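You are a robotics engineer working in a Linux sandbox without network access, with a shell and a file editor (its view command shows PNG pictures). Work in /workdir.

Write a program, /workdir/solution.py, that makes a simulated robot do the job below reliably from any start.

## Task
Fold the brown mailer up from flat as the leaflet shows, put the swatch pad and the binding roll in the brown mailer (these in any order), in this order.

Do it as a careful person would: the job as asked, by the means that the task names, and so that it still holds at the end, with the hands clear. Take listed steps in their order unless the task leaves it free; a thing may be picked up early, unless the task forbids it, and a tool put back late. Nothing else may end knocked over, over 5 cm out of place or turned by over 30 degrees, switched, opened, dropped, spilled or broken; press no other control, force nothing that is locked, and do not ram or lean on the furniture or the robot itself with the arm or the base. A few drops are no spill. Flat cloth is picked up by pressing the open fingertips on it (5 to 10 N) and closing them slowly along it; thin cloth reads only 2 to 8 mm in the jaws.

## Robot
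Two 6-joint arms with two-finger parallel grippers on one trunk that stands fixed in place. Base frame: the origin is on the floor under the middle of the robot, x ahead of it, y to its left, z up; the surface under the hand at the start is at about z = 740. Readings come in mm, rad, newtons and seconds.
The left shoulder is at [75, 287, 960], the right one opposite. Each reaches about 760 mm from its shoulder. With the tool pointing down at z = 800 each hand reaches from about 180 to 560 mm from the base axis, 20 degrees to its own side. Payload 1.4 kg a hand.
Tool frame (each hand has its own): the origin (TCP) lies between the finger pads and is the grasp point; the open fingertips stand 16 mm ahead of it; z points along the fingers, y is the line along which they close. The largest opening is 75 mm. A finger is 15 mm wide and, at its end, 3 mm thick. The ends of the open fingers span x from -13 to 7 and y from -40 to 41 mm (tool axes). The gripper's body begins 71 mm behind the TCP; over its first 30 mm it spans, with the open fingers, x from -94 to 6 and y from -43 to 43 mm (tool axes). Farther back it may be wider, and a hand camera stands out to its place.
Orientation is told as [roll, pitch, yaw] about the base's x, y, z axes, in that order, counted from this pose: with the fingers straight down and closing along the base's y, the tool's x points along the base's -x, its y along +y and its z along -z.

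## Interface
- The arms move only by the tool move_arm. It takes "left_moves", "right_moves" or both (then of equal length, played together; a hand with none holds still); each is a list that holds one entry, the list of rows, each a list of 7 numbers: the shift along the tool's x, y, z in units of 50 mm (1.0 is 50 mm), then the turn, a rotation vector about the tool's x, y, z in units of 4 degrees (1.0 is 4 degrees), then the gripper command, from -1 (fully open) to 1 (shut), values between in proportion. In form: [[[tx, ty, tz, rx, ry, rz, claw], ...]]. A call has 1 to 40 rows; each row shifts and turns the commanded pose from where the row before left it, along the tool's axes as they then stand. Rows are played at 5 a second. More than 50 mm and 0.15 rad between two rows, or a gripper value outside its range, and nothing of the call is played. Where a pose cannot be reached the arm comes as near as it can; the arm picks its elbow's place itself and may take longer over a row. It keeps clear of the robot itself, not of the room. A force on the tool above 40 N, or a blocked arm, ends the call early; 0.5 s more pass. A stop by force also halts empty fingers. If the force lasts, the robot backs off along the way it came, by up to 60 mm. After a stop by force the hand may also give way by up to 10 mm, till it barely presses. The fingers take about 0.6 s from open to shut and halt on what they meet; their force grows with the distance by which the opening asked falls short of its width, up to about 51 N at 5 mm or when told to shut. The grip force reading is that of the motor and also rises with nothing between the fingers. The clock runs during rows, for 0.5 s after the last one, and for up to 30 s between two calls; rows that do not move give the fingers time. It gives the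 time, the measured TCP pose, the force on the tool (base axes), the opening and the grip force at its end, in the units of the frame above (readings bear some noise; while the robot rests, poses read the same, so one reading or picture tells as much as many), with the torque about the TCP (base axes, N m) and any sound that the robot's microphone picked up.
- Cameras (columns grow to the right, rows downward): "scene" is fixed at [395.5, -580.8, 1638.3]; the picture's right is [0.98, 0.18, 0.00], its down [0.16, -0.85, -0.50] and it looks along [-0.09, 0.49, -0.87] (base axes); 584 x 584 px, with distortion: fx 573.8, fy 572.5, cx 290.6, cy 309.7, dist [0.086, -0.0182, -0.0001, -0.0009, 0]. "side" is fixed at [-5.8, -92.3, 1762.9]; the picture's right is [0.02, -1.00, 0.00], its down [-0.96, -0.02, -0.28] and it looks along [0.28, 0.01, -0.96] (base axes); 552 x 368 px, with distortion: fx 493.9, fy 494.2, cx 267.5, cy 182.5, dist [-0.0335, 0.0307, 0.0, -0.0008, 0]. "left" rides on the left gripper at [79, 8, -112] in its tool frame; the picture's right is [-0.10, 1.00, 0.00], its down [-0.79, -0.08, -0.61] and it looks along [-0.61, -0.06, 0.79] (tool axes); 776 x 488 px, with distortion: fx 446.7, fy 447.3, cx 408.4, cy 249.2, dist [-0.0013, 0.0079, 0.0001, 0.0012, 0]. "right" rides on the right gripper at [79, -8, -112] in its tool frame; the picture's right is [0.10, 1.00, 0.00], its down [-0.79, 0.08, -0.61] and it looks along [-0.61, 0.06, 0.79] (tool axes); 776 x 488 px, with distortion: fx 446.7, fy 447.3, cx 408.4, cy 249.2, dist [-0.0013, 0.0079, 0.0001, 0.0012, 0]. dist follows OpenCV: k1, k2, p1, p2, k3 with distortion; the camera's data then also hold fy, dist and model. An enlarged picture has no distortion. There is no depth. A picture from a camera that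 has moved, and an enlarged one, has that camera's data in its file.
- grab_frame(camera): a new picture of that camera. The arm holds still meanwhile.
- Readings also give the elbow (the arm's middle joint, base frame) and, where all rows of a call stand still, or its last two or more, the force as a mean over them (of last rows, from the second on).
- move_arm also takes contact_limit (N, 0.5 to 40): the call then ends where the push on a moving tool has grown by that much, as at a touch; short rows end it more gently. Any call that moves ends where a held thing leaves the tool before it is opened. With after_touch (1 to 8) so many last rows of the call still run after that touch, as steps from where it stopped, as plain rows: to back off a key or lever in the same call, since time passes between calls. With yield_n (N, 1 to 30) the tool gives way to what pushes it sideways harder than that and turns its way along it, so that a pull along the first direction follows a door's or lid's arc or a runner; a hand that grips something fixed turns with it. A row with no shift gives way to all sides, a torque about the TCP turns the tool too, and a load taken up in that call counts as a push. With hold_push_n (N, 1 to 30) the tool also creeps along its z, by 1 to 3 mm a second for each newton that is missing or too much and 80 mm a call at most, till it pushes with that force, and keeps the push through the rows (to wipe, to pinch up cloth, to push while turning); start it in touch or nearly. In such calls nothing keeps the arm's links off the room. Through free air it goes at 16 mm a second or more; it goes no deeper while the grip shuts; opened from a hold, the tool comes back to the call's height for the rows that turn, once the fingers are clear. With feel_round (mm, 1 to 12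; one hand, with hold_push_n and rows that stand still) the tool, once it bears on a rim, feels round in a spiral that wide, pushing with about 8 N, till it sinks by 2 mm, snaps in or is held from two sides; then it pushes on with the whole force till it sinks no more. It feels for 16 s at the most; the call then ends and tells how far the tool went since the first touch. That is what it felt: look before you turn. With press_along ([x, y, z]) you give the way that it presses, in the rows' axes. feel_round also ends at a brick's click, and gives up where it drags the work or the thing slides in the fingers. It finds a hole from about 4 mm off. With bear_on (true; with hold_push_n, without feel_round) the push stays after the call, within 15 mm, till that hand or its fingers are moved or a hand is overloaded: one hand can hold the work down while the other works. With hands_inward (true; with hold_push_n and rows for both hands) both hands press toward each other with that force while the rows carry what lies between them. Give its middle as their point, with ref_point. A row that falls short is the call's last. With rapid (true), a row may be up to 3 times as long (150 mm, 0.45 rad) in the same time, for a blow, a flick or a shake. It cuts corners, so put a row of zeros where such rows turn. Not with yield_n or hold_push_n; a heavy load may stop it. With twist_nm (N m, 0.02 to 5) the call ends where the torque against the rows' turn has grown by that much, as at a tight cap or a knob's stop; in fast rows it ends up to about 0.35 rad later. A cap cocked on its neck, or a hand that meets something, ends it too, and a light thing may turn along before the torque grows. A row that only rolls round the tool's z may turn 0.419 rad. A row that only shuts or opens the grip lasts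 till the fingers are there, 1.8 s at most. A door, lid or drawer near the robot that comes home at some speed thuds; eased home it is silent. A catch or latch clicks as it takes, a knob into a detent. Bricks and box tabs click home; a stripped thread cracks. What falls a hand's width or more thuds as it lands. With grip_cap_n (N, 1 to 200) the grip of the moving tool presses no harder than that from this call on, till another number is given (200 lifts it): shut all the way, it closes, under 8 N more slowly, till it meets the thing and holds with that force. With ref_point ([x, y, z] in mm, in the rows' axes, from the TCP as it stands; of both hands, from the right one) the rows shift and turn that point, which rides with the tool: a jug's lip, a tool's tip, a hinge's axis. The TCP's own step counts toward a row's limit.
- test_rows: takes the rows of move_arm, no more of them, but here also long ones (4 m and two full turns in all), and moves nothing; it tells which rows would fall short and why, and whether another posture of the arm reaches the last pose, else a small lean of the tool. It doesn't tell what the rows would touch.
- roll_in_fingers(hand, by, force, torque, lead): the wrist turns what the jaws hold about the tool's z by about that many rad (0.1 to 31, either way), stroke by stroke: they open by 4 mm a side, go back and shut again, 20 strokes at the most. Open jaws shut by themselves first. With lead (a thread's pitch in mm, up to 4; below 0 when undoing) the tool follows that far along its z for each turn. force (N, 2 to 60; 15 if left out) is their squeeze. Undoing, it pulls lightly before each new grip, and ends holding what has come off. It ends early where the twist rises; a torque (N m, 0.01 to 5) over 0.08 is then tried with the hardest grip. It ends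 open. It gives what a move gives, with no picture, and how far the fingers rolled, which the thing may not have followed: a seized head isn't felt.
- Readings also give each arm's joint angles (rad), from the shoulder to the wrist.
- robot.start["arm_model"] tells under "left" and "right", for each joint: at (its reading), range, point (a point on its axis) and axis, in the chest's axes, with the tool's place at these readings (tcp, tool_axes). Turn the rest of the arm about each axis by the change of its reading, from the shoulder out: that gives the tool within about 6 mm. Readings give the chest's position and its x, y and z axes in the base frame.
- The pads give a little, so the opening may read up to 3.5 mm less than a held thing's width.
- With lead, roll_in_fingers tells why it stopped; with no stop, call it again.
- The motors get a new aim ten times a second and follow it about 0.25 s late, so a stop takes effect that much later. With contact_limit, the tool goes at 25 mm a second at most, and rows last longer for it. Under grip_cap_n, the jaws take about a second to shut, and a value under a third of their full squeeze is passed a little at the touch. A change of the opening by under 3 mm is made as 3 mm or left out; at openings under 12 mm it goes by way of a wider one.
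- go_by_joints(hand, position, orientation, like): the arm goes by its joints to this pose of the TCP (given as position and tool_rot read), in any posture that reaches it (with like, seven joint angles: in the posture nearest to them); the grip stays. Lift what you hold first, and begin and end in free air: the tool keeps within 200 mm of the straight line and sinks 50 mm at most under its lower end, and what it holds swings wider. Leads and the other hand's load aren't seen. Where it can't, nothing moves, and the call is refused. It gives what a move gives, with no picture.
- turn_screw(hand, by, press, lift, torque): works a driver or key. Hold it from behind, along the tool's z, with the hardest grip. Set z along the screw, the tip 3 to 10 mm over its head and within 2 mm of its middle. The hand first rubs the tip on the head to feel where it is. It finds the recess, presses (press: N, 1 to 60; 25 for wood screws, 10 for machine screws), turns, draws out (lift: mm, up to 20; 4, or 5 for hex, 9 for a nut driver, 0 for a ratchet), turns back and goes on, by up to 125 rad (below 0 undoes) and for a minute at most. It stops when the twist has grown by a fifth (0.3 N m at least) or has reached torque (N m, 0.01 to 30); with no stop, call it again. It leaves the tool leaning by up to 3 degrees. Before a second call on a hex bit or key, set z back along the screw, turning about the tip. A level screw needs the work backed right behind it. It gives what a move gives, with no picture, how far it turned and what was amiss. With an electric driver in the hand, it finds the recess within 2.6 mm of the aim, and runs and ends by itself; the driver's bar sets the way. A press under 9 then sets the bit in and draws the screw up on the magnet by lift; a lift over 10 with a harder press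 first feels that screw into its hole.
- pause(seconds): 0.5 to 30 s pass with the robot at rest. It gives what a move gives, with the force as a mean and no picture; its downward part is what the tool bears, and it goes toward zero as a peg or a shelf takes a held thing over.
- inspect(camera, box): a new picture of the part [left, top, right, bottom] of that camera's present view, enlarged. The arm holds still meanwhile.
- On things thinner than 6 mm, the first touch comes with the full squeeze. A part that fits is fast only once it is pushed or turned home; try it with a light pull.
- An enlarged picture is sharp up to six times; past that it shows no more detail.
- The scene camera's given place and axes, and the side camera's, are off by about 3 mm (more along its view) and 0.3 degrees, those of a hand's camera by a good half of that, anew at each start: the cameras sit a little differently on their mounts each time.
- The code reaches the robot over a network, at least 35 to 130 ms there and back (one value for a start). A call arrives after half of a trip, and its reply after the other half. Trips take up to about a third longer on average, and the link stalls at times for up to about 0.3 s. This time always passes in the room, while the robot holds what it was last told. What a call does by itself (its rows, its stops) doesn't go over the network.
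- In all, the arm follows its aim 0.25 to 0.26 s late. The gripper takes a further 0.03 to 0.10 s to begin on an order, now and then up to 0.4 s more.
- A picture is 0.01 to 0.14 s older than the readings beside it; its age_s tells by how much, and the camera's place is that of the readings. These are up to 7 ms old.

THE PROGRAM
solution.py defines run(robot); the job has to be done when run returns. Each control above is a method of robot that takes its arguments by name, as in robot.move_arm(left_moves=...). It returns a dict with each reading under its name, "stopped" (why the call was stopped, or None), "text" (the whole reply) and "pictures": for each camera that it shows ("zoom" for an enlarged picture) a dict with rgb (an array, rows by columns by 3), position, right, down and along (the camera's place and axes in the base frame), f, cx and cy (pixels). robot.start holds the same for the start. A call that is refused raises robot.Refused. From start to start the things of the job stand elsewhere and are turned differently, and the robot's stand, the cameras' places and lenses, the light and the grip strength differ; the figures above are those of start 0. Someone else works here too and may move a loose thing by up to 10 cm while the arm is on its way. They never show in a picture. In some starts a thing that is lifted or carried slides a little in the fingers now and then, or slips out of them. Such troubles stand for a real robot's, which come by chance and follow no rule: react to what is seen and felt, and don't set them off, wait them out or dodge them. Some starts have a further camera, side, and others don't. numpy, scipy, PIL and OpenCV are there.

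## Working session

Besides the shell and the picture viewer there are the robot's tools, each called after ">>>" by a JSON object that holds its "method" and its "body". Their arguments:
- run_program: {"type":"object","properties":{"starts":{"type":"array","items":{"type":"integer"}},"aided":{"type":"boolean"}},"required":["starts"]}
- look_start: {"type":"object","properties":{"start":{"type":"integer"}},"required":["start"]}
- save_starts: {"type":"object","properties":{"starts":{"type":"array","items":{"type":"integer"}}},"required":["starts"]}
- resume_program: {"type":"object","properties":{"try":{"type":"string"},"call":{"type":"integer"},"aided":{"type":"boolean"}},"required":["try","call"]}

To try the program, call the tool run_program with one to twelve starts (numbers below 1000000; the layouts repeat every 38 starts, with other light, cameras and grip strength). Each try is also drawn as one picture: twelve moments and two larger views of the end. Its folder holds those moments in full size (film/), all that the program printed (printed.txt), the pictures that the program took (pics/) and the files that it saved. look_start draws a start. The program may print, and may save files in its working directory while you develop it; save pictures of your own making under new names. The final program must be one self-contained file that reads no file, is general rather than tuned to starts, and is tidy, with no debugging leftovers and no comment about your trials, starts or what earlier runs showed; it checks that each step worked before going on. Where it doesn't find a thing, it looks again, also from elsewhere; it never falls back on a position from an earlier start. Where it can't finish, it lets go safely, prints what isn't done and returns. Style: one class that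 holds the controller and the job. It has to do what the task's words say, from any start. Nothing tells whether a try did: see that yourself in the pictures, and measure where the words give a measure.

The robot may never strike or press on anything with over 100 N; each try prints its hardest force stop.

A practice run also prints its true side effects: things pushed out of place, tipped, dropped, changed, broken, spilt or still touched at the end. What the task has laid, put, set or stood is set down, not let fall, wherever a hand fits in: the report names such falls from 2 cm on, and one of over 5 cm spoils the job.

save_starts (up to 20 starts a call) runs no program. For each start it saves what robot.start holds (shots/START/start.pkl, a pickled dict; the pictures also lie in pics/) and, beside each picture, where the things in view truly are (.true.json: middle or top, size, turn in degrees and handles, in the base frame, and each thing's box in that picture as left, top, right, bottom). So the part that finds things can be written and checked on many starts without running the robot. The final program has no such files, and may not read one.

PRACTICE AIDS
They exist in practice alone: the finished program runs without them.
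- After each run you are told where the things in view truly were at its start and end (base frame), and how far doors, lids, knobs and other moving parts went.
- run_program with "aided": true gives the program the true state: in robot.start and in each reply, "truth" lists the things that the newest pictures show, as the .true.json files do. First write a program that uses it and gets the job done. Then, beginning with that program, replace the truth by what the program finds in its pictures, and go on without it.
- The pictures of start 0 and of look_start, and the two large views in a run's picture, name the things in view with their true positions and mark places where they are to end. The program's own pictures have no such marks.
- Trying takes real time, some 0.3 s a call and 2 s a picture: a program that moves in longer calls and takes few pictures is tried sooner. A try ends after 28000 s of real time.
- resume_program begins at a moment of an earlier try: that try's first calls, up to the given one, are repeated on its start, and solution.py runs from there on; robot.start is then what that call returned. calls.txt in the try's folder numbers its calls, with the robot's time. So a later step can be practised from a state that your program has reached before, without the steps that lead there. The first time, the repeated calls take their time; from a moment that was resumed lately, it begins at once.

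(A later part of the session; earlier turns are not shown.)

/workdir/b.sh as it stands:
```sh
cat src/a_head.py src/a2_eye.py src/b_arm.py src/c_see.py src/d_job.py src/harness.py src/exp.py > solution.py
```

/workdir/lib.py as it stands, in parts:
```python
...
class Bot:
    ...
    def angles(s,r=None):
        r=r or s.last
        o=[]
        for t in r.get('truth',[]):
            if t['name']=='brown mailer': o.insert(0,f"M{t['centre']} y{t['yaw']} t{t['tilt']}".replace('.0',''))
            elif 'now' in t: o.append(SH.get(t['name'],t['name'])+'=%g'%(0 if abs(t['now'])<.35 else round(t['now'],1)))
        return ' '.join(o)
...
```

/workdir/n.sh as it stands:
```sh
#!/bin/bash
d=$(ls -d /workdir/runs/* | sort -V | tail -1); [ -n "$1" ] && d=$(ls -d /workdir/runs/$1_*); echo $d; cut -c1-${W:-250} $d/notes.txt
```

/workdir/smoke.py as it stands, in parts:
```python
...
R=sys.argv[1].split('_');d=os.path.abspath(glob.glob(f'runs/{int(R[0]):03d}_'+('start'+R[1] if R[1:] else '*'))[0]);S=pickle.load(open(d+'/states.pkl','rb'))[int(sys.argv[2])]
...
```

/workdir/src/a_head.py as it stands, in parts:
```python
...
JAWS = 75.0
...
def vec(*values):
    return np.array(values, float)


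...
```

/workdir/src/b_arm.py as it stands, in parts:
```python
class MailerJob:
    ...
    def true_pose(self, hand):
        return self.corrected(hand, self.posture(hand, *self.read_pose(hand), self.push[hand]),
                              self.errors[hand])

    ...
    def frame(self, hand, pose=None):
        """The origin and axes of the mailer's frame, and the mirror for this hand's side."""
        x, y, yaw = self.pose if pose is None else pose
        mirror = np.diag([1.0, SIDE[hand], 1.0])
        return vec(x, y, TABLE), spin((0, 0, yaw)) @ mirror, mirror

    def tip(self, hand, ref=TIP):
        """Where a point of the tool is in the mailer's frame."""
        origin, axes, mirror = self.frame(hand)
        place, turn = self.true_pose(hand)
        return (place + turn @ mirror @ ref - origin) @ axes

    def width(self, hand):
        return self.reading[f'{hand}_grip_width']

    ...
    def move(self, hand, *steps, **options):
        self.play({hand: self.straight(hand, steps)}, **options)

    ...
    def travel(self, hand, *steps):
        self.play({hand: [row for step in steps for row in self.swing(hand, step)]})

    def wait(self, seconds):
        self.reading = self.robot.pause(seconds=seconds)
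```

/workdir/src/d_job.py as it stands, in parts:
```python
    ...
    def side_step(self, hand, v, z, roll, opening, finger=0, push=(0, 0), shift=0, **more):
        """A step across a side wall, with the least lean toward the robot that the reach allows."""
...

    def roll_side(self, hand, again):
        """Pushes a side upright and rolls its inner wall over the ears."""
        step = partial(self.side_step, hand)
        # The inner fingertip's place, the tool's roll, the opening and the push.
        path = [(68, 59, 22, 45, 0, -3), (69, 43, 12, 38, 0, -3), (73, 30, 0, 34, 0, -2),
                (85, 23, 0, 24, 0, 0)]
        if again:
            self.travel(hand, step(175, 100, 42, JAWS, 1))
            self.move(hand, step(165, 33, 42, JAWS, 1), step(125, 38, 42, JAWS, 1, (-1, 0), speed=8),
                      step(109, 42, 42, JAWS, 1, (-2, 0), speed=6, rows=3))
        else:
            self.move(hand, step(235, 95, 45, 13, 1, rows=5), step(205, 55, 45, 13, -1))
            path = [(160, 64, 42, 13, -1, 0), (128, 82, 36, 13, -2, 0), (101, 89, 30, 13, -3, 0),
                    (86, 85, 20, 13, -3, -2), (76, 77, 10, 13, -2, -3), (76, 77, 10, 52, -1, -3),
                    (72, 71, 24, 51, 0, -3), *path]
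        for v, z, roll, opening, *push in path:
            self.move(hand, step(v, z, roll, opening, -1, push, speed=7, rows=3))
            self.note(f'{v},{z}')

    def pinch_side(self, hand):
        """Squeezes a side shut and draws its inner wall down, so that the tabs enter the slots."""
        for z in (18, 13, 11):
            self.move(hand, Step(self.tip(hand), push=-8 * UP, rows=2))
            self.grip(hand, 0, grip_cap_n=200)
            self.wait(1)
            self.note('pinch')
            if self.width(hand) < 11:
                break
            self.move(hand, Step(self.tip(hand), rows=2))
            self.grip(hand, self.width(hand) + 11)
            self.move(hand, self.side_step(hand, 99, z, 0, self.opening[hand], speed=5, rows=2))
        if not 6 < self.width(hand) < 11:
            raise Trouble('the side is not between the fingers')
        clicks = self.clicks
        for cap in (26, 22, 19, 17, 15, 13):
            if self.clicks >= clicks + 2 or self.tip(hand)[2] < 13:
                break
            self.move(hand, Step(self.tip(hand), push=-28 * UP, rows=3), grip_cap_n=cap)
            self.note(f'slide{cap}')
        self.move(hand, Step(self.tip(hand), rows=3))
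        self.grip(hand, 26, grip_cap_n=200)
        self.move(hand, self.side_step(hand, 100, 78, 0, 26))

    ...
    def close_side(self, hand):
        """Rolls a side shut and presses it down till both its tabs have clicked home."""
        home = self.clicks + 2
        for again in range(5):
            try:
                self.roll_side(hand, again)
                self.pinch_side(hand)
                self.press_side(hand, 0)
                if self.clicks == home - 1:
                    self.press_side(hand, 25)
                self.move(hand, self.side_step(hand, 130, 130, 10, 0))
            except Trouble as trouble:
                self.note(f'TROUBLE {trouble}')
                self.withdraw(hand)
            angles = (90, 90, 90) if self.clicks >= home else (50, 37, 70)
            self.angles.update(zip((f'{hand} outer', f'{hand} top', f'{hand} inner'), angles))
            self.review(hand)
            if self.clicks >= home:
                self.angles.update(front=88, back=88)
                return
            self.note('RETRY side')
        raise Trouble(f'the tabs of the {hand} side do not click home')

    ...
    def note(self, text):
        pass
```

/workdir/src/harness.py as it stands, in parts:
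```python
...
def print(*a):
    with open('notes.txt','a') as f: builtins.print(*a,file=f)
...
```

```bash
cd /workdir && cat > src/fine.py <<'EOF'
def use_fine(j):
    def fine(t):
        a=j.robot.angles;h=j.hand;_,ax,m=j.frame(h);R=ax.T@j.true_pose(h)[1]@m
        f=lambda a:','.join(f'{x:.0f}' for x in a)
        print(f"{t}({f(j.tip(h))})r{np.degrees(np.arcsin(-R[1,2])):.0f} F({f(vec(*j.reading[h+'_wrist_force'])@ax)}) g{j.width(h):.0f}/{j.reading[h+'_finger_force']:.0f} "+' '.join(f'{c}{a.get(k,0):.0f}' for c,k in zip(('o','t','i','fe','be','F','B'),(h+' outer',h+' top',h+' inner',h+' front ear',h+' back ear','front','back'))),'CLICK'*j.reading['text'].count('click'))
    j.note=fine
EOF
echo 'cat src/a_head.py src/a2_eye.py src/b_arm.py src/c_see.py src/d_job.py src/harness.py src/fine.py src/exp.py > solution.py' > b.sh
python3 - <<'EOF'
import re
s=open('src/d_job.py').read()
old=s[s.index("            path = [(160, 64, 42, 13, -1, 0)"):s.index("        for v, z, roll, opening, *push in path:")]
new='''            path = [(160, 64, 42, 13, -1, 0), (128, 82, 36, 13, -2, 0), (101, 89, 30, 13, -3, 0),
                    (86, 85, 20, 13, -3, -2), (76, 77, 10, 13, -2, -3), (88, 68, 5, 13, 0, -4),
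                    (102, 61, 5, 13, 1, -5), (115, 54, 5, 13, 1, -5), (124, 47, 5, 13, 0, -4),
                    (124, 47, 5, 13, 0, -4), (124, 47, 5, 13, 0, -4), (124, 47, 5, 13, 0, -4),
                    (114, 57, 5, 13, -1, -3), (100, 63, 5, 13, -2, -3), (86, 68, 5, 13, -2, -3),
                    (76, 72, 10, 13, -2, -3), (76, 72, 10, 52, -1, -3),
                    (72, 68, 24, 53, 0, -3), *path]
'''
open('src/d_job.py','w').write(s.replace(old,new))
EOF
cat > src/exp.py <<'EOF'
LAST=8
def setup(j):
    use_fine(j)
EOF
sh b.sh && python3 smoke.py 94_3 8 | head -1
```

```text
EXC Trouble the tabs of the left side do not click home ['<lambda>:1186', 'close_side:1146']
```

>>> {"method": "resume_program", "body": {"try": "094_start3", "call": 210, "aided": true}}

```text
start 3: the program ran to its end; ended at 566 s after 86 calls; force stops 1, the hardest at 40 N; side effects: mailer is still touched; picture: runs/096_start3/film.png
truly, at the start (base frame, mm): brown mailer middle [420.0, 154.0, 741.0], turned -78.0 degrees; swatch pad middle [478.0, -136.0, 752.0], turned 47.0 degrees; brown mailer inside top [423.0, 155.0, 743.0], turned -78.0 degrees; binding roll middle [319.0, -153.0, 756.0], turned -172.0 degrees; brown mailer front wall middle [329.0, 134.0, 741.0], turned to 0.0 degrees (shut 90.0, open 0.0); brown mailer left front ear middle [303.0, 260.0, 741.0], turned to -0.0 degrees (shut 90.0, open 0.0); brown mailer left outer wall middle [392.0, 283.0, 741.0], turned to 0.0 degrees (shut 90.0, open 0.0); brown mailer left wall top middle [385.0, 315.0, 741.0], turned to 0.0 degrees (shut 90.0, open 0.0); brown mailer left inner wall middle [378.0, 346.0, 741.0], turned to 0.0 degrees (shut 90.0, open 0.0); brown mailer back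 wall middle [511.0, 174.0, 741.0], turned to -0.0 degrees (shut 90.0, open 0.0); brown mailer left back ear middle [482.0, 299.0, 741.0], turned to 0.0 degrees (shut 90.0, open 0.0); brown mailer right front ear middle [357.0, 9.0, 741.0], turned to -0.0 degrees (shut 90.0, open 0.0); tray middle [439.0, -335.0, 767.0], turned -90.0 degrees; brown mailer right outer wall middle [447.0, 24.0, 741.0], turned to 0.0 degrees (shut 90.0, open 0.0); brown mailer right wall top middle [454.0, -7.0, 741.0], turned to 0.0 degrees (shut 90.0, open 0.0); brown mailer right back ear middle [536.0, 48.0, 741.0], turned to 0.0 degrees (shut 90.0, open 0.0)
truly, at the end (base frame, mm): brown mailer middle [439.0, 134.0, 741.0], turned -72.0 degrees; swatch pad middle [478.0, -137.0, 752.0], turned 46.0 degrees; brown mailer inside top [443.0, 135.0, 743.0], turned -72.0 degrees; binding roll middle [319.0, -153.0, 756.0], turned -172.0 degrees; brown mailer back wall middle [505.0, 155.0, 770.0], turned to 79.9 degrees (shut 90.0, open 0.0); brown mailer front wall middle [372.0, 112.0, 770.0], turned to 77.8 degrees (shut 90.0, open 0.0); brown mailer right back ear middle [509.0, 51.0, 774.0], turned to 89.2 degrees (shut 90.0, open 0.0); brown mailer right front ear middle [431.0, 24.0, 775.0], turned to 86.8 degrees (shut 90.0, open 0.0); brown mailer right outer wall middle [480.0, 8.0, 742.0], turned to 0.2 degrees (shut 90.0, open 0.0); brown mailer left back ear middle [447.0, 240.0, 774.0], turned to 93.5 degrees (shut 90.0, open 0.0); brown mailer lid middle [519.0, 160.0, 860.0], turned to 0.4 degrees (shut 90.0, open 0.0); brown mailer left front ear middle [368.0, 216.0, 775.0], turned to 89.8 degrees (shut 90.0, open 0.0); brown mailer right wall top middle [490.0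, -23.0, 742.0], turned to -0.1 degrees (shut 90.0, open 0.0); brown mailer right lid wing middle [555.0, 52.0, 862.0], turned to -0.0 degrees (shut 90.0, open 0.0); brown mailer left outer wall middle [398.0, 257.0, 753.0], turned to 22.8 degrees (shut 90.0, open 0.0); brown mailer left inner wall middle [395.0, 267.0, 796.0], turned to 1.9 degrees (shut 90.0, open 0.0)
truly, parts that move: brown mailer front wall turns from 90 (shut) to 0 (open) degrees: 0 at the start, 0 to 90.1 on the way, 77.8 at the end; brown mailer left front ear turns from 90 (shut) to 0 (open) degrees: -0 at the start, -0 to 150.9 on the way, 89.8 at the end; brown mailer left outer wall turns from 90 (shut) to 0 (open) degrees: 0 at the start, -0.2 to 92 on the way, 22.8 at the end; brown mailer left wall top turns from 90 (shut) to 0 (open) degrees: 0 at the start, 0 to 157.7 on the way, 92.4 at the end; brown mailer left inner wall turns from 90 (shut) to 0 (open) degrees: 0 at the start, -16.5 to 24.2 on the way, 1.9 at the end; brown mailer back wall turns from 90 (shut) to 0 (open) degrees: -0 at the start, -0 to 86.7 on the way, 79.9 at the end; brown mailer left back ear turns from 90 (shut) to 0 (open) degrees: 0 at the start, 0 to 153.8 on the way, 93.5 at the end; brown mailer right front ear turns from 90 (shut) to 0 (open) degrees: -0 at the start, -0 to 87.5 on the way, 86.8 at the end
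```

```bash
cd /workdir && ./n.sh | head -50
```

```text
/workdir/runs/096_start3
resumed /workdir/runs/095_start3/states.pkl 8
== stage 8 at 445.7
160,64(-16,163,60)r41 F(-0,2,-0) g13/0 o47 t7 i8 fe90 be93 F84 B77 
128,82(-15,132,79)r36 F(2,1,-0) g13/0 o73 t7 i8 fe90 be93 F84 B77 
101,89(-14,103,88)r30 F(0,1,-2) g13/0 o90 t12 i11 fe90 be93 F84 B77 
86,85(-14,91,83)r20 F(3,2,2) g13/0 o92 t26 i19 fe108 be98 F84 B77 
76,77(-14,84,76)r10 F(0,4,3) g13/0 o92 t48 i19 fe108 be98 F84 B77 
88,68(-14,89,69)r7 F(-1,0,8) g13/1 o85 t66 i21 fe90 be93 F84 B77 
102,61(-14,94,67)r9 F(-3,-3,22) g12/0 o82 t69 i24 fe90 be87 F84 B78 
115,54(-17,96,64)r12 F(-2,-4,27) g12/0 o81 t70 i23 fe90 be87 F84 B78 
124,47(-18,98,61)r14 F(-5,-2,36) g12/0 o81 t72 i23 fe90 be87 F84 B79 
124,47(-18,98,61)r14 F(-6,-2,36) g12/0 o80 t74 i23 fe90 be87 F84 B80 
124,47(-18,98,61)r14 F(-5,-2,35) g12/0 o80 t75 i22 fe90 be87 F84 B80 
124,47(-18,98,60)r14 F(-5,-1,34) g12/0 o80 t77 i21 fe90 be87 F84 B80 
114,57(-14,97,65)r11 F(-3,-2,20) g12/0 o80 t79 i19 fe90 be87 F84 B81 
100,63(-14,96,66)r8 F(-2,1,11) g13/0 o80 t80 i17 fe90 be87 F84 B81 
86,68(-14,89,68)r6 F(-2,1,4) g13/0 o85 t74 i15 fe90 be89 F84 B81 
76,72(-14,83,70)r9 F(2,0,2) g13/0 o90 t68 i13 fe91 be95 F84 B81 
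76,72(-14,103,67)r9 F(-1,2,2) g52/0 o53 t75 i14 fe90 be94 F84 B81 
72,68(-15,115,51)r18 F(-1,6,7) g52/2 o29 t109 i12 fe90 be85 F84 B84 
68,59(-13,117,44)r14 F(-1,11,11) g46/5 o24 t117 i8 fe89 be88 F86 B87 
69,43(-12,120,36)r3 F(2,10,8) g39/5 o16 t120 i8 fe82 be88 F90 B87 
brush(-12,129,35)r-10 F(-0,1,1) g35/1 o13 t102 i12 fe70 be88 F85 B86 
73,30(-13,119,34)r-7 F(2,10,6) g34/8 o14 t117 i10 fe78 be88 F85 B86 
85,23(-15,124,26)r-7 F(0,8,10) g25/7 o0 t120 i9 fe64 be88 F90 B86 
pinch(-13,133,27)r-3 F(-0,-0,21) g19/44 o-0 t136 i-16 fe56 be88 F90 B86 
brush(-15,148,18)r-5 F(0,1,1) g16/0 o6 t89 i0 fe76 be88 F84 B85 
pinch(-19,149,18)r-4 F(3,6,1) g2/54 o7 t95 i-7 fe76 be88 F84 B85 
TROUBLE the side is not between the fingers(-19,149,18)r-4 F(3,6,1) g2/54 o7 t95 i-7 fe76 be88 F84 B85 
look0 n87 a0.53 (-62,212,143)r13 F(1,0,0) g16/0 o24 t77 i-1 fe76 be88 F84 B85 
RETRY side(-62,212,143)r13 F(1,0,0) g16/0 o24 t77 i-1 fe76 be88 F84 B85 
TROUBLE a move ended early (stopped in row 12 (right hand): the force on the tool passed its limit at 40 N (the readings are from after the stop); the commanded pose is now the measured one)(-16,104,49)r37 F(-0,-1,0) g75/1 o23 t77 i-1 fe76 be88 F84 B
look1 n128 a0.79 (-71,217,150)r8 F(-1,1,-2) g75/0 o24 t77 i-1 fe76 be88 F84 B85 
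RETRY side(-71,217,150)r8 F(-1,1,-2) g75/0 o24 t77 i-1 fe76 be88 F84 B85 
68,59(-15,91,55)r22 F(-2,8,19) g46/2 o41 t119 i-2 fe107 be107 F84 B85 
69,43(-17,90,45)r12 F(2,2,3) g38/0 o35 t130 i4 fe134 be137 F80 B81 
73,30(-15,92,33)r-0 F(-2,3,3) g34/0 o24 t147 i7 fe124 be126 F76 B78 
85,23(-14,95,26)r0 F(0,-0,2) g24/0 o12 t153 i8 fe109 be110 F76 B78 
pinch(-17,93,26)r0 F(-1,0,1) g0/42 o5 t152 i7 fe99 be99 F76 B78 
TROUBLE the side is not between the fingers(-17,93,26)r0 F(-1,0,1) g0/42 o5 t152 i7 fe99 be99 F76 B78 
look2 n131 a0.89 (-71,222,149)r7 F(1,-0,-0) g0/42 o24 t90 i2 fe90 be94 F76 B78 
RETRY side(-71,222,149)r7 F(1,-0,-0) g0/42 o24 t90 i2 fe90 be94 F76 B78 
68,59(-20,90,54)r22 F(-2,6,16) g46/3 o38 t121 i-2 fe115 be114 F78 B80 
69,43(-24,83,49)r15 F(-3,10,36) g39/7 o46 t124 i-5 fe147 be150 F84 B86 
73,30(-21,95,30)r-0 F(-1,1,1) g33/0 o15 t151 i7 fe114 be116 F78 B80 
85,23(-20,98,25)r0 F(-1,-1,1) g24/0 o5 t155 i7 fe102 be102 F78 B80 
pinch(-27,99,21)r1 F(2,-1,1) g0/42 o0 t155 i7 fe97 be97 F78 B80 
TROUBLE the side is not between the fingers(-27,99,21)r1 F(2,-1,1) g0/42 o0 t155 i7 fe97 be97 F78 B80 
look3 n128 a0.87 (-72,220,151)r7 F(1,-1,-1) g0/42 o22 t92 i2 fe90 be94 F78 B80 
```

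```bash
cd /workdir && python3 - <<'EOF'
s=open('src/d_job.py').read()
old=s[s.index("    def roll_side(self, hand, again):"):s.index("    def pinch_side(self, hand):")]
new='''    def trace(self, hand, finger, *path):
        """Leads a fingertip across a side: each entry is its v and z, roll, opening and push."""
        for v, z, roll, opening, *push in path:
            self.move(hand, self.side_step(hand, v, z, roll, opening, finger, push, speed=7, rows=3))
            self.note(f'{v},{z}')

    def crease_top(self, hand):
        """Breaks a side's top crease over the ears, and folds it on with the side leaning out."""
        step = partial(self.side_step, hand)
        self.travel(hand, step(235, 95, 45, 13, 1))
        self.move(hand, step(205, 55, 45, 13, -1))
        self.trace(hand, -1, (160, 64, 42, 13, -1, 0), (128, 82, 36, 13, -2, 0),
                   (101, 89, 30, 13, -3, 0), (86, 85, 20, 13, -3, -2), (76, 77, 10, 13, -2, -3),
                   (93, 75, 10, 13, 0, -3), (107, 68, 10, 13, 1, -3), (119, 58, 10, 13, 1, -3),
                   (129, 47, 10, 13, 0, -3))
        self.wait(5)
        self.note('held')
        self.trace(hand, -1, (145, 62, 15, 13, 0, 0), (175, 70, 25, 13, 0, 0))
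        self.angles.update({f'{hand} outer': 35, f'{hand} top': 60, f'{hand} inner': 8})

    def roll_side(self, hand):
        """Scoops a side upright with one finger and rolls its inner wall over with the other."""
        step = partial(self.side_step, hand)
        self.move(hand, step(200, 110, 42, self.opening[hand], 1), step(195, 100, 42, JAWS, 1, rows=4),
                  step(175, 40, 42, JAWS, 1))
        self.trace(hand, 1, (158, 20, 42, JAWS, 0, 0), (128, 26, 42, JAWS, -1, 0),
                   (109, 42, 42, JAWS, -2, 0))
        self.trace(hand, -1, (62, 72, 28, 54, -1, -2), (68, 59, 22, 45, 0, -3), (69, 43, 12, 38, 0, -3),
                   (73, 30, 0, 34, 0, -2), (85, 23, 0, 24, 0, 0))

'''
s=s.replace(old,new)
s=s.replace('''        for again in range(5):
            try:
                self.roll_side(hand, again)''','''        self.crease_top(hand)
        for _ in range(TRIES):
            try:
                self.roll_side(hand)''')
open('src/d_job.py','w').write(s)
EOF
cat > src/exp.py <<'EOF'
LAST=10
TRIES=1
def setup(j):
    use_fine(j)
EOF
sh b.sh && python3 smoke.py 94_3 8 | head -1
```

```text
EXC Trouble the tabs of the left side do not click home ['<lambda>:1194', 'close_side:1154']
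```

>>> {"method": "resume_program", "body": {"try": "094_start3", "call": 210, "aided": true}}

```text
start 3: the program ran to its end; ended at 510 s after 46 calls; force stops 0; side effects: mailer is still touched; picture: runs/097_start3/film.png
truly, at the start (base frame, mm): brown mailer middle [420.0, 154.0, 741.0], turned -78.0 degrees; swatch pad middle [478.0, -136.0, 752.0], turned 47.0 degrees; brown mailer inside top [423.0, 155.0, 743.0], turned -78.0 degrees; binding roll middle [319.0, -153.0, 756.0], turned -172.0 degrees; brown mailer front wall middle [329.0, 134.0, 741.0], turned to 0.0 degrees (shut 90.0, open 0.0); brown mailer left front ear middle [303.0, 260.0, 741.0], turned to -0.0 degrees (shut 90.0, open 0.0); brown mailer left outer wall middle [392.0, 283.0, 741.0], turned to 0.0 degrees (shut 90.0, open 0.0); brown mailer left wall top middle [385.0, 315.0, 741.0], turned to 0.0 degrees (shut 90.0, open 0.0); brown mailer left inner wall middle [378.0, 346.0, 741.0], turned to 0.0 degrees (shut 90.0, open 0.0); brown mailer back wall middle [511.0, 174.0, 741.0], turned to -0.0 degrees (shut 90.0, open 0.0); brown mailer left back ear middle [482.0, 299.0, 741.0], turned to 0.0 degrees (shut 90.0, open 0.0); brown mailer right front ear middle [357.0, 9.0, 741.0], turned to -0.0 degrees (shut 90.0, open 0.0); tray middle [439.0, -335.0, 767.0], turned -90.0 degrees; brown mailer right outer wall middle [447.0, 24.0, 741.0], turned to 0.0 degrees (shut 90.0, open 0.0); brown mailer right wall top middle [454.0, -7.0, 741.0], turned to 0.0 degrees (shut 90.0, open 0.0); brown mailer right back ear middle [536.0, 48.0, 741.0], turned to 0.0 degrees (shut 90.0, open 0.0)
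truly, at the end (base frame, mm): brown mailer middle [430.0, 157.0, 741.0], turned -75.0 degrees; swatch pad middle [478.0, -136.0, 752.0], turned 47.0 degrees; brown mailer inside top [434.0, 158.0, 743.0], turned -75.0 degrees; binding roll middle [319.0, -153.0, 756.0], turned -172.0 degrees; brown mailer right back ear middle [492.0, 70.0, 772.0], turned to 89.8 degrees (shut 90.0, open 0.0); brown mailer right front ear middle [419.0, 49.0, 772.0], turned to 87.3 degrees (shut 90.0, open 0.0); brown mailer back wall middle [494.0, 174.0, 771.0], turned to 85.1 degrees (shut 90.0, open 0.0); brown mailer front wall middle [365.0, 140.0, 770.0], turned to 84.1 degrees (shut 90.0, open 0.0); brown mailer right outer wall middle [464.0, 29.0, 742.0], turned to 0.9 degrees (shut 90.0, open 0.0); brown mailer right wall top middle [472.0, -2.0, 742.0], turned to -0.1 degrees (shut 90.0, open 0.0); brown mailer lid middle [502.0, 176.0, 862.0], turned to 0.1 degrees (shut 90.0, open 0.0); brown mailer right lid wing middle [531.0, 66.0, 863.0], turned to -0.0 degrees (shut 90.0, open 0.0); brown mailer left front ear middle [367.0, 244.0, 772.0], turned to 89.8 degrees (shut 90.0, open 0.0); brown mailer left back ear middle [441.0, 265.0, 772.0], turned to 86.4 degrees (shut 90.0, open 0.0); brown mailer left inner wall middle [398.0, 279.0, 811.0], turned to 60.0 degrees (shut 90.0, open 0.0); brown mailer right inner wall middle [480.0, -33.0, 743.0], turned to -0.0 degrees (shut 90.0, open 0.0)
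truly, parts that move: brown mailer front wall turns from 90 (shut) to 0 (open) degrees: 0 at the start, 0 to 86.5 on the way, 84.1 at the end; brown mailer left front ear turns from 90 (shut) to 0 (open) degrees: -0 at the start, -0 to 107.2 on the way, 89.8 at the end; brown mailer left outer wall turns from 90 (shut) to 0 (open) degrees: 0 at the start, 0 to 91.9 on the way, 46.2 at the end; brown mailer left wall top turns from 90 (shut) to 0 (open) degrees: 0 at the start, -2.4 to 108.9 on the way, 26 at the end; brown mailer left inner wall turns from 90 (shut) to 0 (open) degrees: 0 at the start, 0 to 103 on the way, 60 at the end; brown mailer back wall turns from 90 (shut) to 0 (open) degrees: -0 at the start, -0 to 86 on the way, 85.1 at the end; brown mailer left back ear turns from 90 (shut) to 0 (open) degrees: 0 at the start, 0 to 97.7 on the way, 86.4 at the end; brown mailer right front ear turns from 90 (shut) to 0 (open) degrees: -0 at the start, -0 to 87.5 on the way, 87.3 at the end
```

```bash
cd /workdir && W=100 ./n.sh | grep -v -E '^(160|128,82|101)' | head -80
```

```text
/workdir/runs/097_start3
resumed /workdir/runs/096_start3/states.pkl 8
== stage 8 at 445.7
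86,85(-14,91,83)r20 F(-1,4,3) g12/0 o92 t26 i19 fe107 be97 F84 B77 
76,77(-14,84,75)r9 F(-2,4,3) g12/0 o92 t49 i19 fe107 be98 F84 B77 
93,75(-14,96,74)r11 F(2,-2,3) g13/1 o81 t61 i19 fe90 be94 F84 B77 
107,68(-14,115,67)r10 F(1,-0,2) g12/0 o58 t84 i18 fe90 be94 F84 B77 
119,58(-15,130,57)r9 F(0,1,8) g12/0 o39 t96 i15 fe90 be77 F84 B79 
129,47(-14,141,45)r8 F(0,1,4) g12/0 o22 t109 i15 fe90 be79 F84 B86 
held(-14,141,45)r8 F(1,1,3) g12/0 o22 t109 i15 fe90 be79 F84 B86 
145,62(-14,153,59)r14 F(1,-0,1) g12/0 o34 t73 i9 fe90 be80 F84 B86 
175,70(-15,181,67)r24 F(-1,-0,-0) g12/0 o37 t63 i8 fe90 be80 F84 B86 
158,20(-15,130,45)r40 F(-1,1,1) g75/0 o37 t63 i8 fe90 be80 F84 B86 
128,26(-15,100,51)r41 F(1,1,1) g75/0 o47 t63 i8 fe90 be82 F84 B85 
109,42(-15,87,60)r39 F(-0,2,-5) g75/0 o72 t59 i8 fe90 be87 F84 B85 
62,72(-14,93,51)r25 F(1,-1,-4) g59/21 o62 t8 i90 fe90 be87 F84 B85 
68,59(-15,93,46)r20 F(-1,-1,1) g58/53 o65 t-2 i102 fe90 be87 F84 B85 
69,43(-15,97,37)r9 F(-3,4,4) g58/53 o63 t11 i103 fe90 be87 F84 B85 
73,30(-15,95,33)r-1 F(-2,2,14) g58/53 o71 t14 i103 fe101 be87 F85 B85 
85,23(-15,99,31)r-1 F(-2,1,29) g58/53 o70 t14 i103 fe99 be87 F86 B85 
pinch(-14,99,32)r-1 F(-2,0,23) g57/53 o69 t15 i103 fe97 be86 F86 B85 
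pinch(-21,107,13)r-1 F(1,0,1) g46/53 o64 t21 i65 fe90 be86 F84 B85 
pinch(-21,106,8)r-1 F(-1,2,2) g48/54 o64 t22 i68 fe90 be86 F84 B85 
TROUBLE the side is not between the fingers(-17,102,11)r-1 F(-1,1,1) g59/0 o62 t26 i61 fe90 be86 F84
look0 n163 a0.96 (-70,219,148)r8 F(1,-0,0) g59/0 o46 t26 i60 fe90 be86 F84 B85 
RETRY side(-70,219,148)r8 F(1,-0,0) g59/0 o46 t26 i60 fe90 be86 F84 B85 
EXC Trouble the tabs of the left side do not click home ['<lambda>:1194', 'close_side:1154']
end(-70,219,148)r8 F(1,-0,0) g59/0 o46 t26 i60 fe90 be86 F84 B85 
end(17,34,11)r22 F(-2,2,21) g50/0 o1 t-0 i-0 fe87 be90 F84 B85 
```

```bash
cd /workdir && python3 - <<'EOF'
s=open('src/d_job.py').read()
old=s[s.index("        self.trace(hand, 1, (158, 20, 42"):s.index("    def pinch_side(self, hand):")]
new='''        self.trace(hand, 1, (158, 20, 42, JAWS, 0, 0), (130, 28, 44, JAWS, -2, 1),
                   (113, 43, 48, JAWS, -4, 2), (105, 48, 50, JAWS, -5, 2), (105, 48, 48, 50, -5, 1))
        self.trace(hand, -1, (67, 71, 33, 46, -4, -2), (67, 59, 22, 43, -3, -4),
                   (69, 43, 12, 37, -2, -4), (73, 30, 0, 33, -1, -2), (85, 23, 0, 22, 0, 0))

'''
s=s.replace(old,new)
open('src/d_job.py','w').write(s)
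EOF
sh b.sh && python3 smoke.py 94_3 8 | head -1
```

```text
EXC Trouble the tabs of the left side do not click home ['<lambda>:1194', 'close_side:1154']
```

>>> {"method": "resume_program", "body": {"try": "094_start3", "call": 210, "aided": true}}

```text
start 3: the program ran to its end; ended at 513 s after 48 calls; force stops 0; side effects: mailer is still touched; picture: runs/098_start3/film.png
truly, at the start (base frame, mm): brown mailer middle [420.0, 154.0, 741.0], turned -78.0 degrees; swatch pad middle [478.0, -136.0, 752.0], turned 47.0 degrees; brown mailer inside top [423.0, 155.0, 743.0], turned -78.0 degrees; binding roll middle [319.0, -153.0, 756.0], turned -172.0 degrees; brown mailer front wall middle [329.0, 134.0, 741.0], turned to 0.0 degrees (shut 90.0, open 0.0); brown mailer left front ear middle [303.0, 260.0, 741.0], turned to -0.0 degrees (shut 90.0, open 0.0); brown mailer left outer wall middle [392.0, 283.0, 741.0], turned to 0.0 degrees (shut 90.0, open 0.0); brown mailer left wall top middle [385.0, 315.0, 741.0], turned to 0.0 degrees (shut 90.0, open 0.0); brown mailer left inner wall middle [378.0, 346.0, 741.0], turned to 0.0 degrees (shut 90.0, open 0.0); brown mailer back wall middle [511.0, 174.0, 741.0], turned to -0.0 degrees (shut 90.0, open 0.0); brown mailer left back ear middle [482.0, 299.0, 741.0], turned to 0.0 degrees (shut 90.0, open 0.0); brown mailer right front ear middle [357.0, 9.0, 741.0], turned to -0.0 degrees (shut 90.0, open 0.0); tray middle [439.0, -335.0, 767.0], turned -90.0 degrees; brown mailer right outer wall middle [447.0, 24.0, 741.0], turned to 0.0 degrees (shut 90.0, open 0.0); brown mailer right wall top middle [454.0, -7.0, 741.0], turned to 0.0 degrees (shut 90.0, open 0.0); brown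 mailer right back ear middle [536.0, 48.0, 741.0], turned to 0.0 degrees (shut 90.0, open 0.0)
truly, at the end (base frame, mm): brown mailer middle [431.0, 155.0, 741.0], turned -75.0 degrees; swatch pad middle [478.0, -136.0, 752.0], turned 47.0 degrees; brown mailer inside top [435.0, 156.0, 743.0], turned -75.0 degrees; binding roll middle [319.0, -153.0, 756.0], turned -172.0 degrees; brown mailer right back ear middle [494.0, 68.0, 772.0], turned to 89.7 degrees (shut 90.0, open 0.0); brown mailer right front ear middle [420.0, 47.0, 772.0], turned to 87.3 degrees (shut 90.0, open 0.0); brown mailer back wall middle [496.0, 172.0, 771.0], turned to 85.0 degrees (shut 90.0, open 0.0); brown mailer front wall middle [366.0, 138.0, 770.0], turned to 84.0 degrees (shut 90.0, open 0.0); brown mailer right outer wall middle [465.0, 27.0, 742.0], turned to 0.9 degrees (shut 90.0, open 0.0); brown mailer right wall top middle [473.0, -4.0, 742.0], turned to -0.1 degrees (shut 90.0, open 0.0); brown mailer lid middle [503.0, 174.0, 862.0], turned to 0.0 degrees (shut 90.0, open 0.0); brown mailer right lid wing middle [532.0, 64.0, 863.0], turned to -0.0 degrees (shut 90.0, open 0.0); brown mailer left front ear middle [368.0, 242.0, 772.0], turned to 89.8 degrees (shut 90.0, open 0.0); brown mailer left back ear middle [442.0, 263.0, 772.0], turned to 86.6 degrees (shut 90.0, open 0.0); brown mailer left inner wall middle [399.0, 277.0, 812.0], turned to 61.7 degrees (shut 90.0, open 0.0); brown mailer right inner wall middle [482.0, -35.0, 743.0], turned to -0.1 degrees (shut 90.0, open 0.0)
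truly, parts that move: brown mailer front wall turns from 90 (shut) to 0 (open) degrees: 0 at the start, 0 to 87.6 on the way, 84 at the end; brown mailer left front ear turns from 90 (shut) to 0 (open) degrees: -0 at the start, -0 to 107.7 on the way, 89.8 at the end; brown mailer left outer wall turns from 90 (shut) to 0 (open) degrees: 0 at the start, 0 to 92 on the way, 46.9 at the end; brown mailer left wall top turns from 90 (shut) to 0 (open) degrees: 0 at the start, -9.6 to 108.3 on the way, 23.1 at the end; brown mailer left inner wall turns from 90 (shut) to 0 (open) degrees: 0 at the start, 0 to 106.5 on the way, 61.7 at the end; brown mailer back wall turns from 90 (shut) to 0 (open) degrees: -0 at the start, -0 to 85.9 on the way, 85 at the end; brown mailer left back ear turns from 90 (shut) to 0 (open) degrees: 0 at the start, 0 to 98 on the way, 86.6 at the end; brown mailer right front ear turns from 90 (shut) to 0 (open) degrees: -0 at the start, -0 to 87.5 on the way, 87.3 at the end
```

```bash
cd /workdir && W=100 ./n.sh | grep -v -E '^(160|128,82|101|86,|93,|107,|145|175|held)' | head -80
```

```text
/workdir/runs/098_start3
resumed /workdir/runs/097_start3/states.pkl 8
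== stage 8 at 445.7
76,77(-14,83,75)r10 F(-1,4,3) g12/0 o92 t49 i19 fe108 be98 F84 B77 
119,58(-15,130,58)r9 F(-1,2,10) g12/0 o39 t96 i16 fe90 be76 F84 B80 
129,47(-14,141,46)r8 F(-1,1,4) g12/0 o22 t108 i15 fe90 be78 F84 B86 
158,20(-15,130,46)r41 F(-0,-1,1) g75/0 o37 t62 i8 fe90 be80 F84 B85 
130,28(-15,101,56)r43 F(-1,1,0) g75/0 o51 t62 i8 fe90 be83 F84 B84 
113,43(-15,93,63)r44 F(0,6,0) g75/0 o68 t58 i8 fe90 be86 F84 B84 
105,48(-15,92,64)r44 F(2,7,-6) g75/0 o69 t57 i8 fe90 be86 F84 B84 
105,48(-12,103,50)r40 F(-0,7,-1) g58/39 o50 t-8 i104 fe90 be86 F84 B84 
67,71(-11,95,51)r29 F(4,-0,-4) g58/52 o61 t-10 i106 fe90 be86 F84 B84 
67,59(-11,90,49)r21 F(-1,2,-1) g58/51 o68 t-7 i106 fe90 be86 F84 B84 
69,43(-12,96,39)r9 F(-1,6,8) g58/52 o63 t10 i106 fe90 be86 F84 B84 
73,30(-12,92,36)r-1 F(-1,2,20) g58/51 o72 t11 i105 fe106 be87 F86 B84 
85,23(-14,96,31)r-0 F(-4,-0,30) g58/51 o71 t12 i106 fe104 be87 F86 B84 
pinch(-11,95,35)r-0 F(-3,1,27) g58/51 o70 t12 i106 fe103 be86 F88 B85 
pinch(-21,107,13)r-1 F(-2,2,1) g45/52 o62 t23 i63 fe90 be87 F84 B85 
pinch(-23,107,8)r-1 F(3,1,3) g46/48 o61 t24 i65 fe90 be87 F84 B85 
TROUBLE the side is not between the fingers(-17,101,10)r-1 F(-2,1,1) g57/0 o61 t26 i62 fe90 be87 F84
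look0 n163 a0.96 (-71,221,149)r8 F(1,-0,0) g57/0 o47 t23 i62 fe90 be87 F84 B85 
RETRY side(-71,221,149)r8 F(1,-0,0) g57/0 o47 t23 i62 fe90 be87 F84 B85 
EXC Trouble the tabs of the left side do not click home ['<lambda>:1194', 'close_side:1154']
end(-71,221,149)r8 F(1,-0,0) g57/0 o47 t23 i62 fe90 be87 F84 B85 
end(17,33,11)r22 F(-3,3,22) g50/0 o1 t-0 i-0 fe87 be90 F84 B85 
```

```bash
cd /workdir && python3 - <<'EOF'
s=open('src/d_job.py').read()
old=s[s.index("    def roll_side(self, hand):"):s.index("    def pinch_side(self, hand):")]
new='''    def roll_side(self, hand):
        """Pushes a side upright between the open fingertips and rolls its inner wall over."""
        step = partial(self.side_step, hand)
        self.move(hand, step(185, 115, 45, self.opening[hand], -1), step(175, 66, 50, 66, -1, rows=4))
        self.trace(hand, -1, (150, 66, 50, 66, 0, 0), (122, 74, 50, 64, -1, 0),
                   (104, 77, 50, 57, -2, 0), (86, 76, 46, 50, -3, 0), (68, 70, 34, 45, -4, -1),
                   (67, 59, 22, 43, -3, -4), (69, 43, 12, 37, -2, -4), (73, 30, 0, 33, -1, -2),
                   (85, 23, 0, 22, 0, 0))

'''
s=s.replace(old,new)
open('src/d_job.py','w').write(s)
EOF
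sh b.sh && python3 smoke.py 94_3 8 | head -1
```

```text
EXC Trouble the tabs of the left side do not click home ['<lambda>:1193', 'close_side:1153']
```

>>> {"method": "resume_program", "body": {"try": "094_start3", "call": 210, "aided": true}}

```text
start 3: the program ran to its end; ended at 643 s after 122 calls; force stops 0; side effects: mailer is still touched; picture: runs/099_start3/film.png
truly, at the start (base frame, mm): brown mailer middle [420.0, 154.0, 741.0], turned -78.0 degrees; swatch pad middle [478.0, -136.0, 752.0], turned 47.0 degrees; brown mailer inside top [423.0, 155.0, 743.0], turned -78.0 degrees; binding roll middle [319.0, -153.0, 756.0], turned -172.0 degrees; brown mailer front wall middle [329.0, 134.0, 741.0], turned to 0.0 degrees (shut 90.0, open 0.0); brown mailer left front ear middle [303.0, 260.0, 741.0], turned to -0.0 degrees (shut 90.0, open 0.0); brown mailer left outer wall middle [392.0, 283.0, 741.0], turned to 0.0 degrees (shut 90.0, open 0.0); brown mailer left wall top middle [385.0, 315.0, 741.0], turned to 0.0 degrees (shut 90.0, open 0.0); brown mailer left inner wall middle [378.0, 346.0, 741.0], turned to 0.0 degrees (shut 90.0, open 0.0); brown mailer back wall middle [511.0, 174.0, 741.0], turned to -0.0 degrees (shut 90.0, open 0.0); brown mailer left back ear middle [482.0, 299.0, 741.0], turned to 0.0 degrees (shut 90.0, open 0.0); brown mailer right front ear middle [357.0, 9.0, 741.0], turned to -0.0 degrees (shut 90.0, open 0.0); tray middle [439.0, -335.0, 767.0], turned -90.0 degrees; brown mailer right outer wall middle [447.0, 24.0, 741.0], turned to 0.0 degrees (shut 90.0, open 0.0); brown mailer right wall top middle [454.0, -7.0, 741.0], turned to 0.0 degrees (shut 90.0, open 0.0); brown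 mailer right back ear middle [536.0, 48.0, 741.0], turned to 0.0 degrees (shut 90.0, open 0.0)
truly, at the end (base frame, mm): brown mailer middle [434.0, 154.0, 741.0], turned -75.0 degrees; swatch pad middle [493.0, -130.0, 752.0], turned 44.0 degrees; brown mailer inside top [438.0, 155.0, 743.0], turned -75.0 degrees; binding roll middle [319.0, -153.0, 756.0], turned -172.0 degrees; brown mailer left inner wall middle [410.0, 247.0, 771.0], turned to 86.7 degrees (shut 90.0, open 0.0); brown mailer left outer wall middle [408.0, 254.0, 771.0], turned to 89.5 degrees (shut 90.0, open 0.0); brown mailer back wall middle [497.0, 170.0, 771.0], turned to 89.3 degrees (shut 90.0, open 0.0); brown mailer left back ear middle [444.0, 260.0, 770.0], turned to 89.6 degrees (shut 90.0, open 0.0); brown mailer left front ear middle [375.0, 242.0, 770.0], turned to 89.6 degrees (shut 90.0, open 0.0); brown mailer left wall top middle [409.0, 251.0, 799.0], turned to 92.6 degrees (shut 90.0, open 0.0); brown mailer front wall middle [372.0, 138.0, 770.0], turned to 89.4 degrees (shut 90.0, open 0.0); brown mailer lid middle [498.0, 171.0, 862.0], turned to -0.3 degrees (shut 90.0, open 0.0); brown mailer right inner wall middle [458.0, 61.0, 772.0], turned to 94.0 degrees (shut 90.0, open 0.0); brown mailer right outer wall middle [460.0, 54.0, 771.0], turned to 89.5 degrees (shut 90.0, open 0.0); brown mailer right back ear middle [494.0, 66.0, 770.0], turned to 89.6 degrees (shut 90.0, open 0.0); brown mailer right front ear middle [425.0, 48.0, 770.0], turned to 89.6 degrees (shut 90.0, open 0.0)
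truly, parts that move: brown mailer front wall turns from 90 (shut) to 0 (open) degrees: 0 at the start, 0 to 89.4 on the way, 89.4 at the end; brown mailer left front ear turns from 90 (shut) to 0 (open) degrees: -0 at the start, -0 to 107.7 on the way, 89.6 at the end; brown mailer left outer wall turns from 90 (shut) to 0 (open) degrees: 0 at the start, 0 to 92 on the way, 89.5 at the end; brown mailer left wall top turns from 90 (shut) to 0 (open) degrees: 0 at the start, 0 to 108.3 on the way, 92.6 at the end; brown mailer left inner wall turns from 90 (shut) to 0 (open) degrees: 0 at the start, 0 to 111 on the way, 86.7 at the end; brown mailer back wall turns from 90 (shut) to 0 (open) degrees: -0 at the start, -0 to 89.3 on the way, 89.3 at the end; brown mailer left back ear turns from 90 (shut) to 0 (open) degrees: 0 at the start, 0 to 98 on the way, 89.6 at the end; brown mailer right front ear turns from 90 (shut) to 0 (open) degrees: -0 at the start, -0 to 90 on the way, 89.6 at the end
```

```bash
cd /workdir && W=100 ./n.sh | grep -v -E '^(160|128,82|101|86,85|93,|107,|145|175|held)' | head -80
```

```text
/workdir/runs/099_start3
resumed /workdir/runs/098_start3/states.pkl 8
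== stage 8 at 445.7
76,77(-14,84,75)r10 F(-1,4,3) g12/0 o92 t49 i19 fe108 be98 F84 B77 
119,58(-15,130,58)r9 F(0,1,8) g12/0 o39 t97 i15 fe90 be79 F84 B79 
129,47(-14,141,46)r8 F(-1,1,5) g12/0 o23 t108 i15 fe90 be78 F84 B86 
150,66(-15,172,40)r48 F(1,-0,-1) g66/0 o37 t62 i8 fe90 be79 F84 B85 
122,74(-15,142,50)r48 F(0,0,-1) g63/0 o56 t65 i8 fe90 be84 F84 B85 
104,77(-14,120,56)r49 F(2,1,-1) g57/0 o68 t67 i9 fe90 be86 F84 B85 
86,76(-15,100,60)r46 F(1,2,1) g50/0 o75 t73 i9 fe90 be87 F84 B85 
68,70(-15,87,57)r33 F(0,6,3) g44/1 o91 t73 i9 fe94 be94 F84 B84 
67,59(-15,85,50)r22 F(-2,2,2) g44/0 o91 t85 i15 fe94 be94 F84 B84 
69,43(-15,88,39)r11 F(-1,3,6) g36/1 o91 t90 i39 fe94 be94 F85 B85 
73,30(-14,89,30)r0 F(-2,2,4) g33/2 o91 t93 i51 fe93 be93 F85 B85 
brush(-15,95,25)r1 F(0,-0,-1) g22/2 o89 t92 i71 fe89 be89 F85 B86 
85,23(-15,95,25)r0 F(0,0,2) g22/1 o89 t92 i71 fe89 be89 F85 B86 
pinch(-14,100,24)r-1 F(-0,3,9) g9/26 o90 t69 i111 fe90 be90 F85 B86 
slide26(-15,102,22)r-0 F(1,0,28) g9/27 o90 t78 i103 fe90 be90 F85 B86 
slide22(-16,102,20)r-0 F(-0,1,26) g9/26 o90 t80 i100 fe90 be90 F87 B86 CLICKCLICK
press14(-15,99,64)r0 F(1,-1,17) g0/42 o90 t90 i90 fe90 be90 F88 B88 
press22(-17,100,63)r0 F(1,1,24) g0/42 o90 t94 i87 fe90 be90 F88 B88 
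look0 n143 a0.93 (-70,220,150)r7 F(3,0,0) g0/42 o90 t93 i86 fe90 be90 F88 B88 
== stage 9 at 505.6
hold(13,32,9)r12 F(-3,3,24) g50/0 o90 t93 i86 fe90 be90 F88 B88 
look1 n26 a1.00 (-19,187,97)r10 F(0,0,1) g75/0 o0 t-0 i-0 fe87 be90 F88 B88 
rim 0.4(-22,195,9)r9 F(-2,7,8) g75/0 o0 t-0 i-0 fe87 be90 F88 B88 
lift(-23,181,43)r9 F(-4,8,2) g75/0 o1 t16 i16 fe87 be90 F88 B88 
look2 n7 a0.60 Ri:11/3(-18,215,53)r34 F(3,-0,-1) g75/0 o0 t4 i3 fe87 be90 F88 B88 
under(-19,188,29)r35 F(-1,-0,0) g75/0 o-0 t0 i-0 fe87 be90 F88 B88 
up(-16,76,108)r34 F(-2,1,-0) g75/0 o0 t2 i2 fe87 be90 F88 B88 
look3 n31 a0.83 Ro:-2/0(-16,209,115)r34 F(0,-0,-1) g75/0 o0 t2 i2 fe87 be90 F88 B88 
RETRY right outer(-16,209,115)r34 F(0,-0,-1) g75/0 o0 t2 i2 fe87 be90 F88 B88 
look4 n18 a1.00 (-15,192,98)r10 F(0,-0,1) g75/0 o0 t2 i2 fe87 be90 F88 B88 
rim 0.4(-22,196,9)r9 F(1,7,8) g75/0 o0 t2 i2 fe87 be90 F88 B88 
lift(-24,178,45)r9 F(-1,6,2) g75/0 o0 t19 i19 fe87 be90 F88 B88 
look5 n9 a0.58 Ri:15/7(-17,216,54)r34 F(-1,-1,2) g75/0 o0 t7 i7 fe87 be90 F88 B88 
under(-20,189,29)r35 F(-0,0,1) g75/0 o0 t7 i7 fe87 be90 F88 B88 
up(-16,80,106)r33 F(-1,2,0) g75/0 o80 t12 i11 fe89 be90 F88 B88 
look6 n34 a0.67 Ro:44/81(-15,209,116)r34 F(-2,-0,-1) g75/0 o81 t8 i8 fe89 be90 F88 B88 
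== stage 10 at 581.6
76,77(-18,85,73)r9 F(-5,3,3) g12/0 o90 t51 i19 fe90 be90 F88 B88 
119,58(-18,135,53)r7 F(2,0,2) g12/0 o31 t100 i17 fe88 be90 F88 B88 
129,47(-18,144,43)r7 F(1,0,2) g12/0 o18 t106 i16 fe88 be90 F88 B88 
150,66(-19,177,40)r45 F(2,0,-2) g66/0 o33 t61 i8 fe88 be90 F88 B88 
122,74(-19,148,48)r45 F(-1,0,-0) g66/0 o54 t62 i8 fe88 be90 F88 B88 
104,77(-19,126,54)r45 F(-1,1,-0) g59/0 o65 t68 i8 fe88 be90 F88 B88 
86,76(-19,105,58)r43 F(2,0,0) g50/0 o74 t73 i9 fe88 be90 F88 B88 
68,70(-20,88,56)r31 F(1,1,-0) g44/0 o90 t73 i9 fe90 be90 F88 B88 
67,59(-19,89,48)r20 F(-3,2,2) g44/0 o90 t92 i11 fe90 be90 F88 B88 
69,43(-19,88,38)r11 F(-4,3,6) g37/1 o90 t100 i25 fe90 be90 F88 B88 
73,30(-18,90,29)r0 F(3,-1,4) g32/1 o90 t100 i44 fe90 be90 F88 B88 
brush(-17,95,25)r1 F(-0,-1,-1) g22/1 o89 t93 i68 fe90 be90 F88 B88 
85,23(-16,96,24)r0 F(-3,1,2) g22/2 o89 t93 i68 fe90 be90 F88 B88 
pinch(-16,98,22)r-1 F(-2,2,8) g8/42 o90 t72 i108 fe90 be90 F87 B88 
slide26(-13,100,20)r-0 F(-0,-1,27) g9/29 o90 t78 i102 fe90 be90 F87 B88 
slide22(-13,102,17)r-0 F(-3,-0,30) g9/23 o90 t84 i96 fe90 be90 F89 B89 CLICKCLICK
press14(-12,101,65)r-0 F(-4,1,18) g0/42 o90 t85 i95 fe90 be90 F89 B89 
press22(-11,102,65)r-0 F(-1,-0,25) g0/42 o90 t85 i94 fe90 be90 F89 B89 
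look7 n114 a0.94 (-70,223,148)r7 F(1,-1,-0) g0/41 o90 t85 i94 fe90 be90 F89 B89 
== stage 11 at 643.1
```

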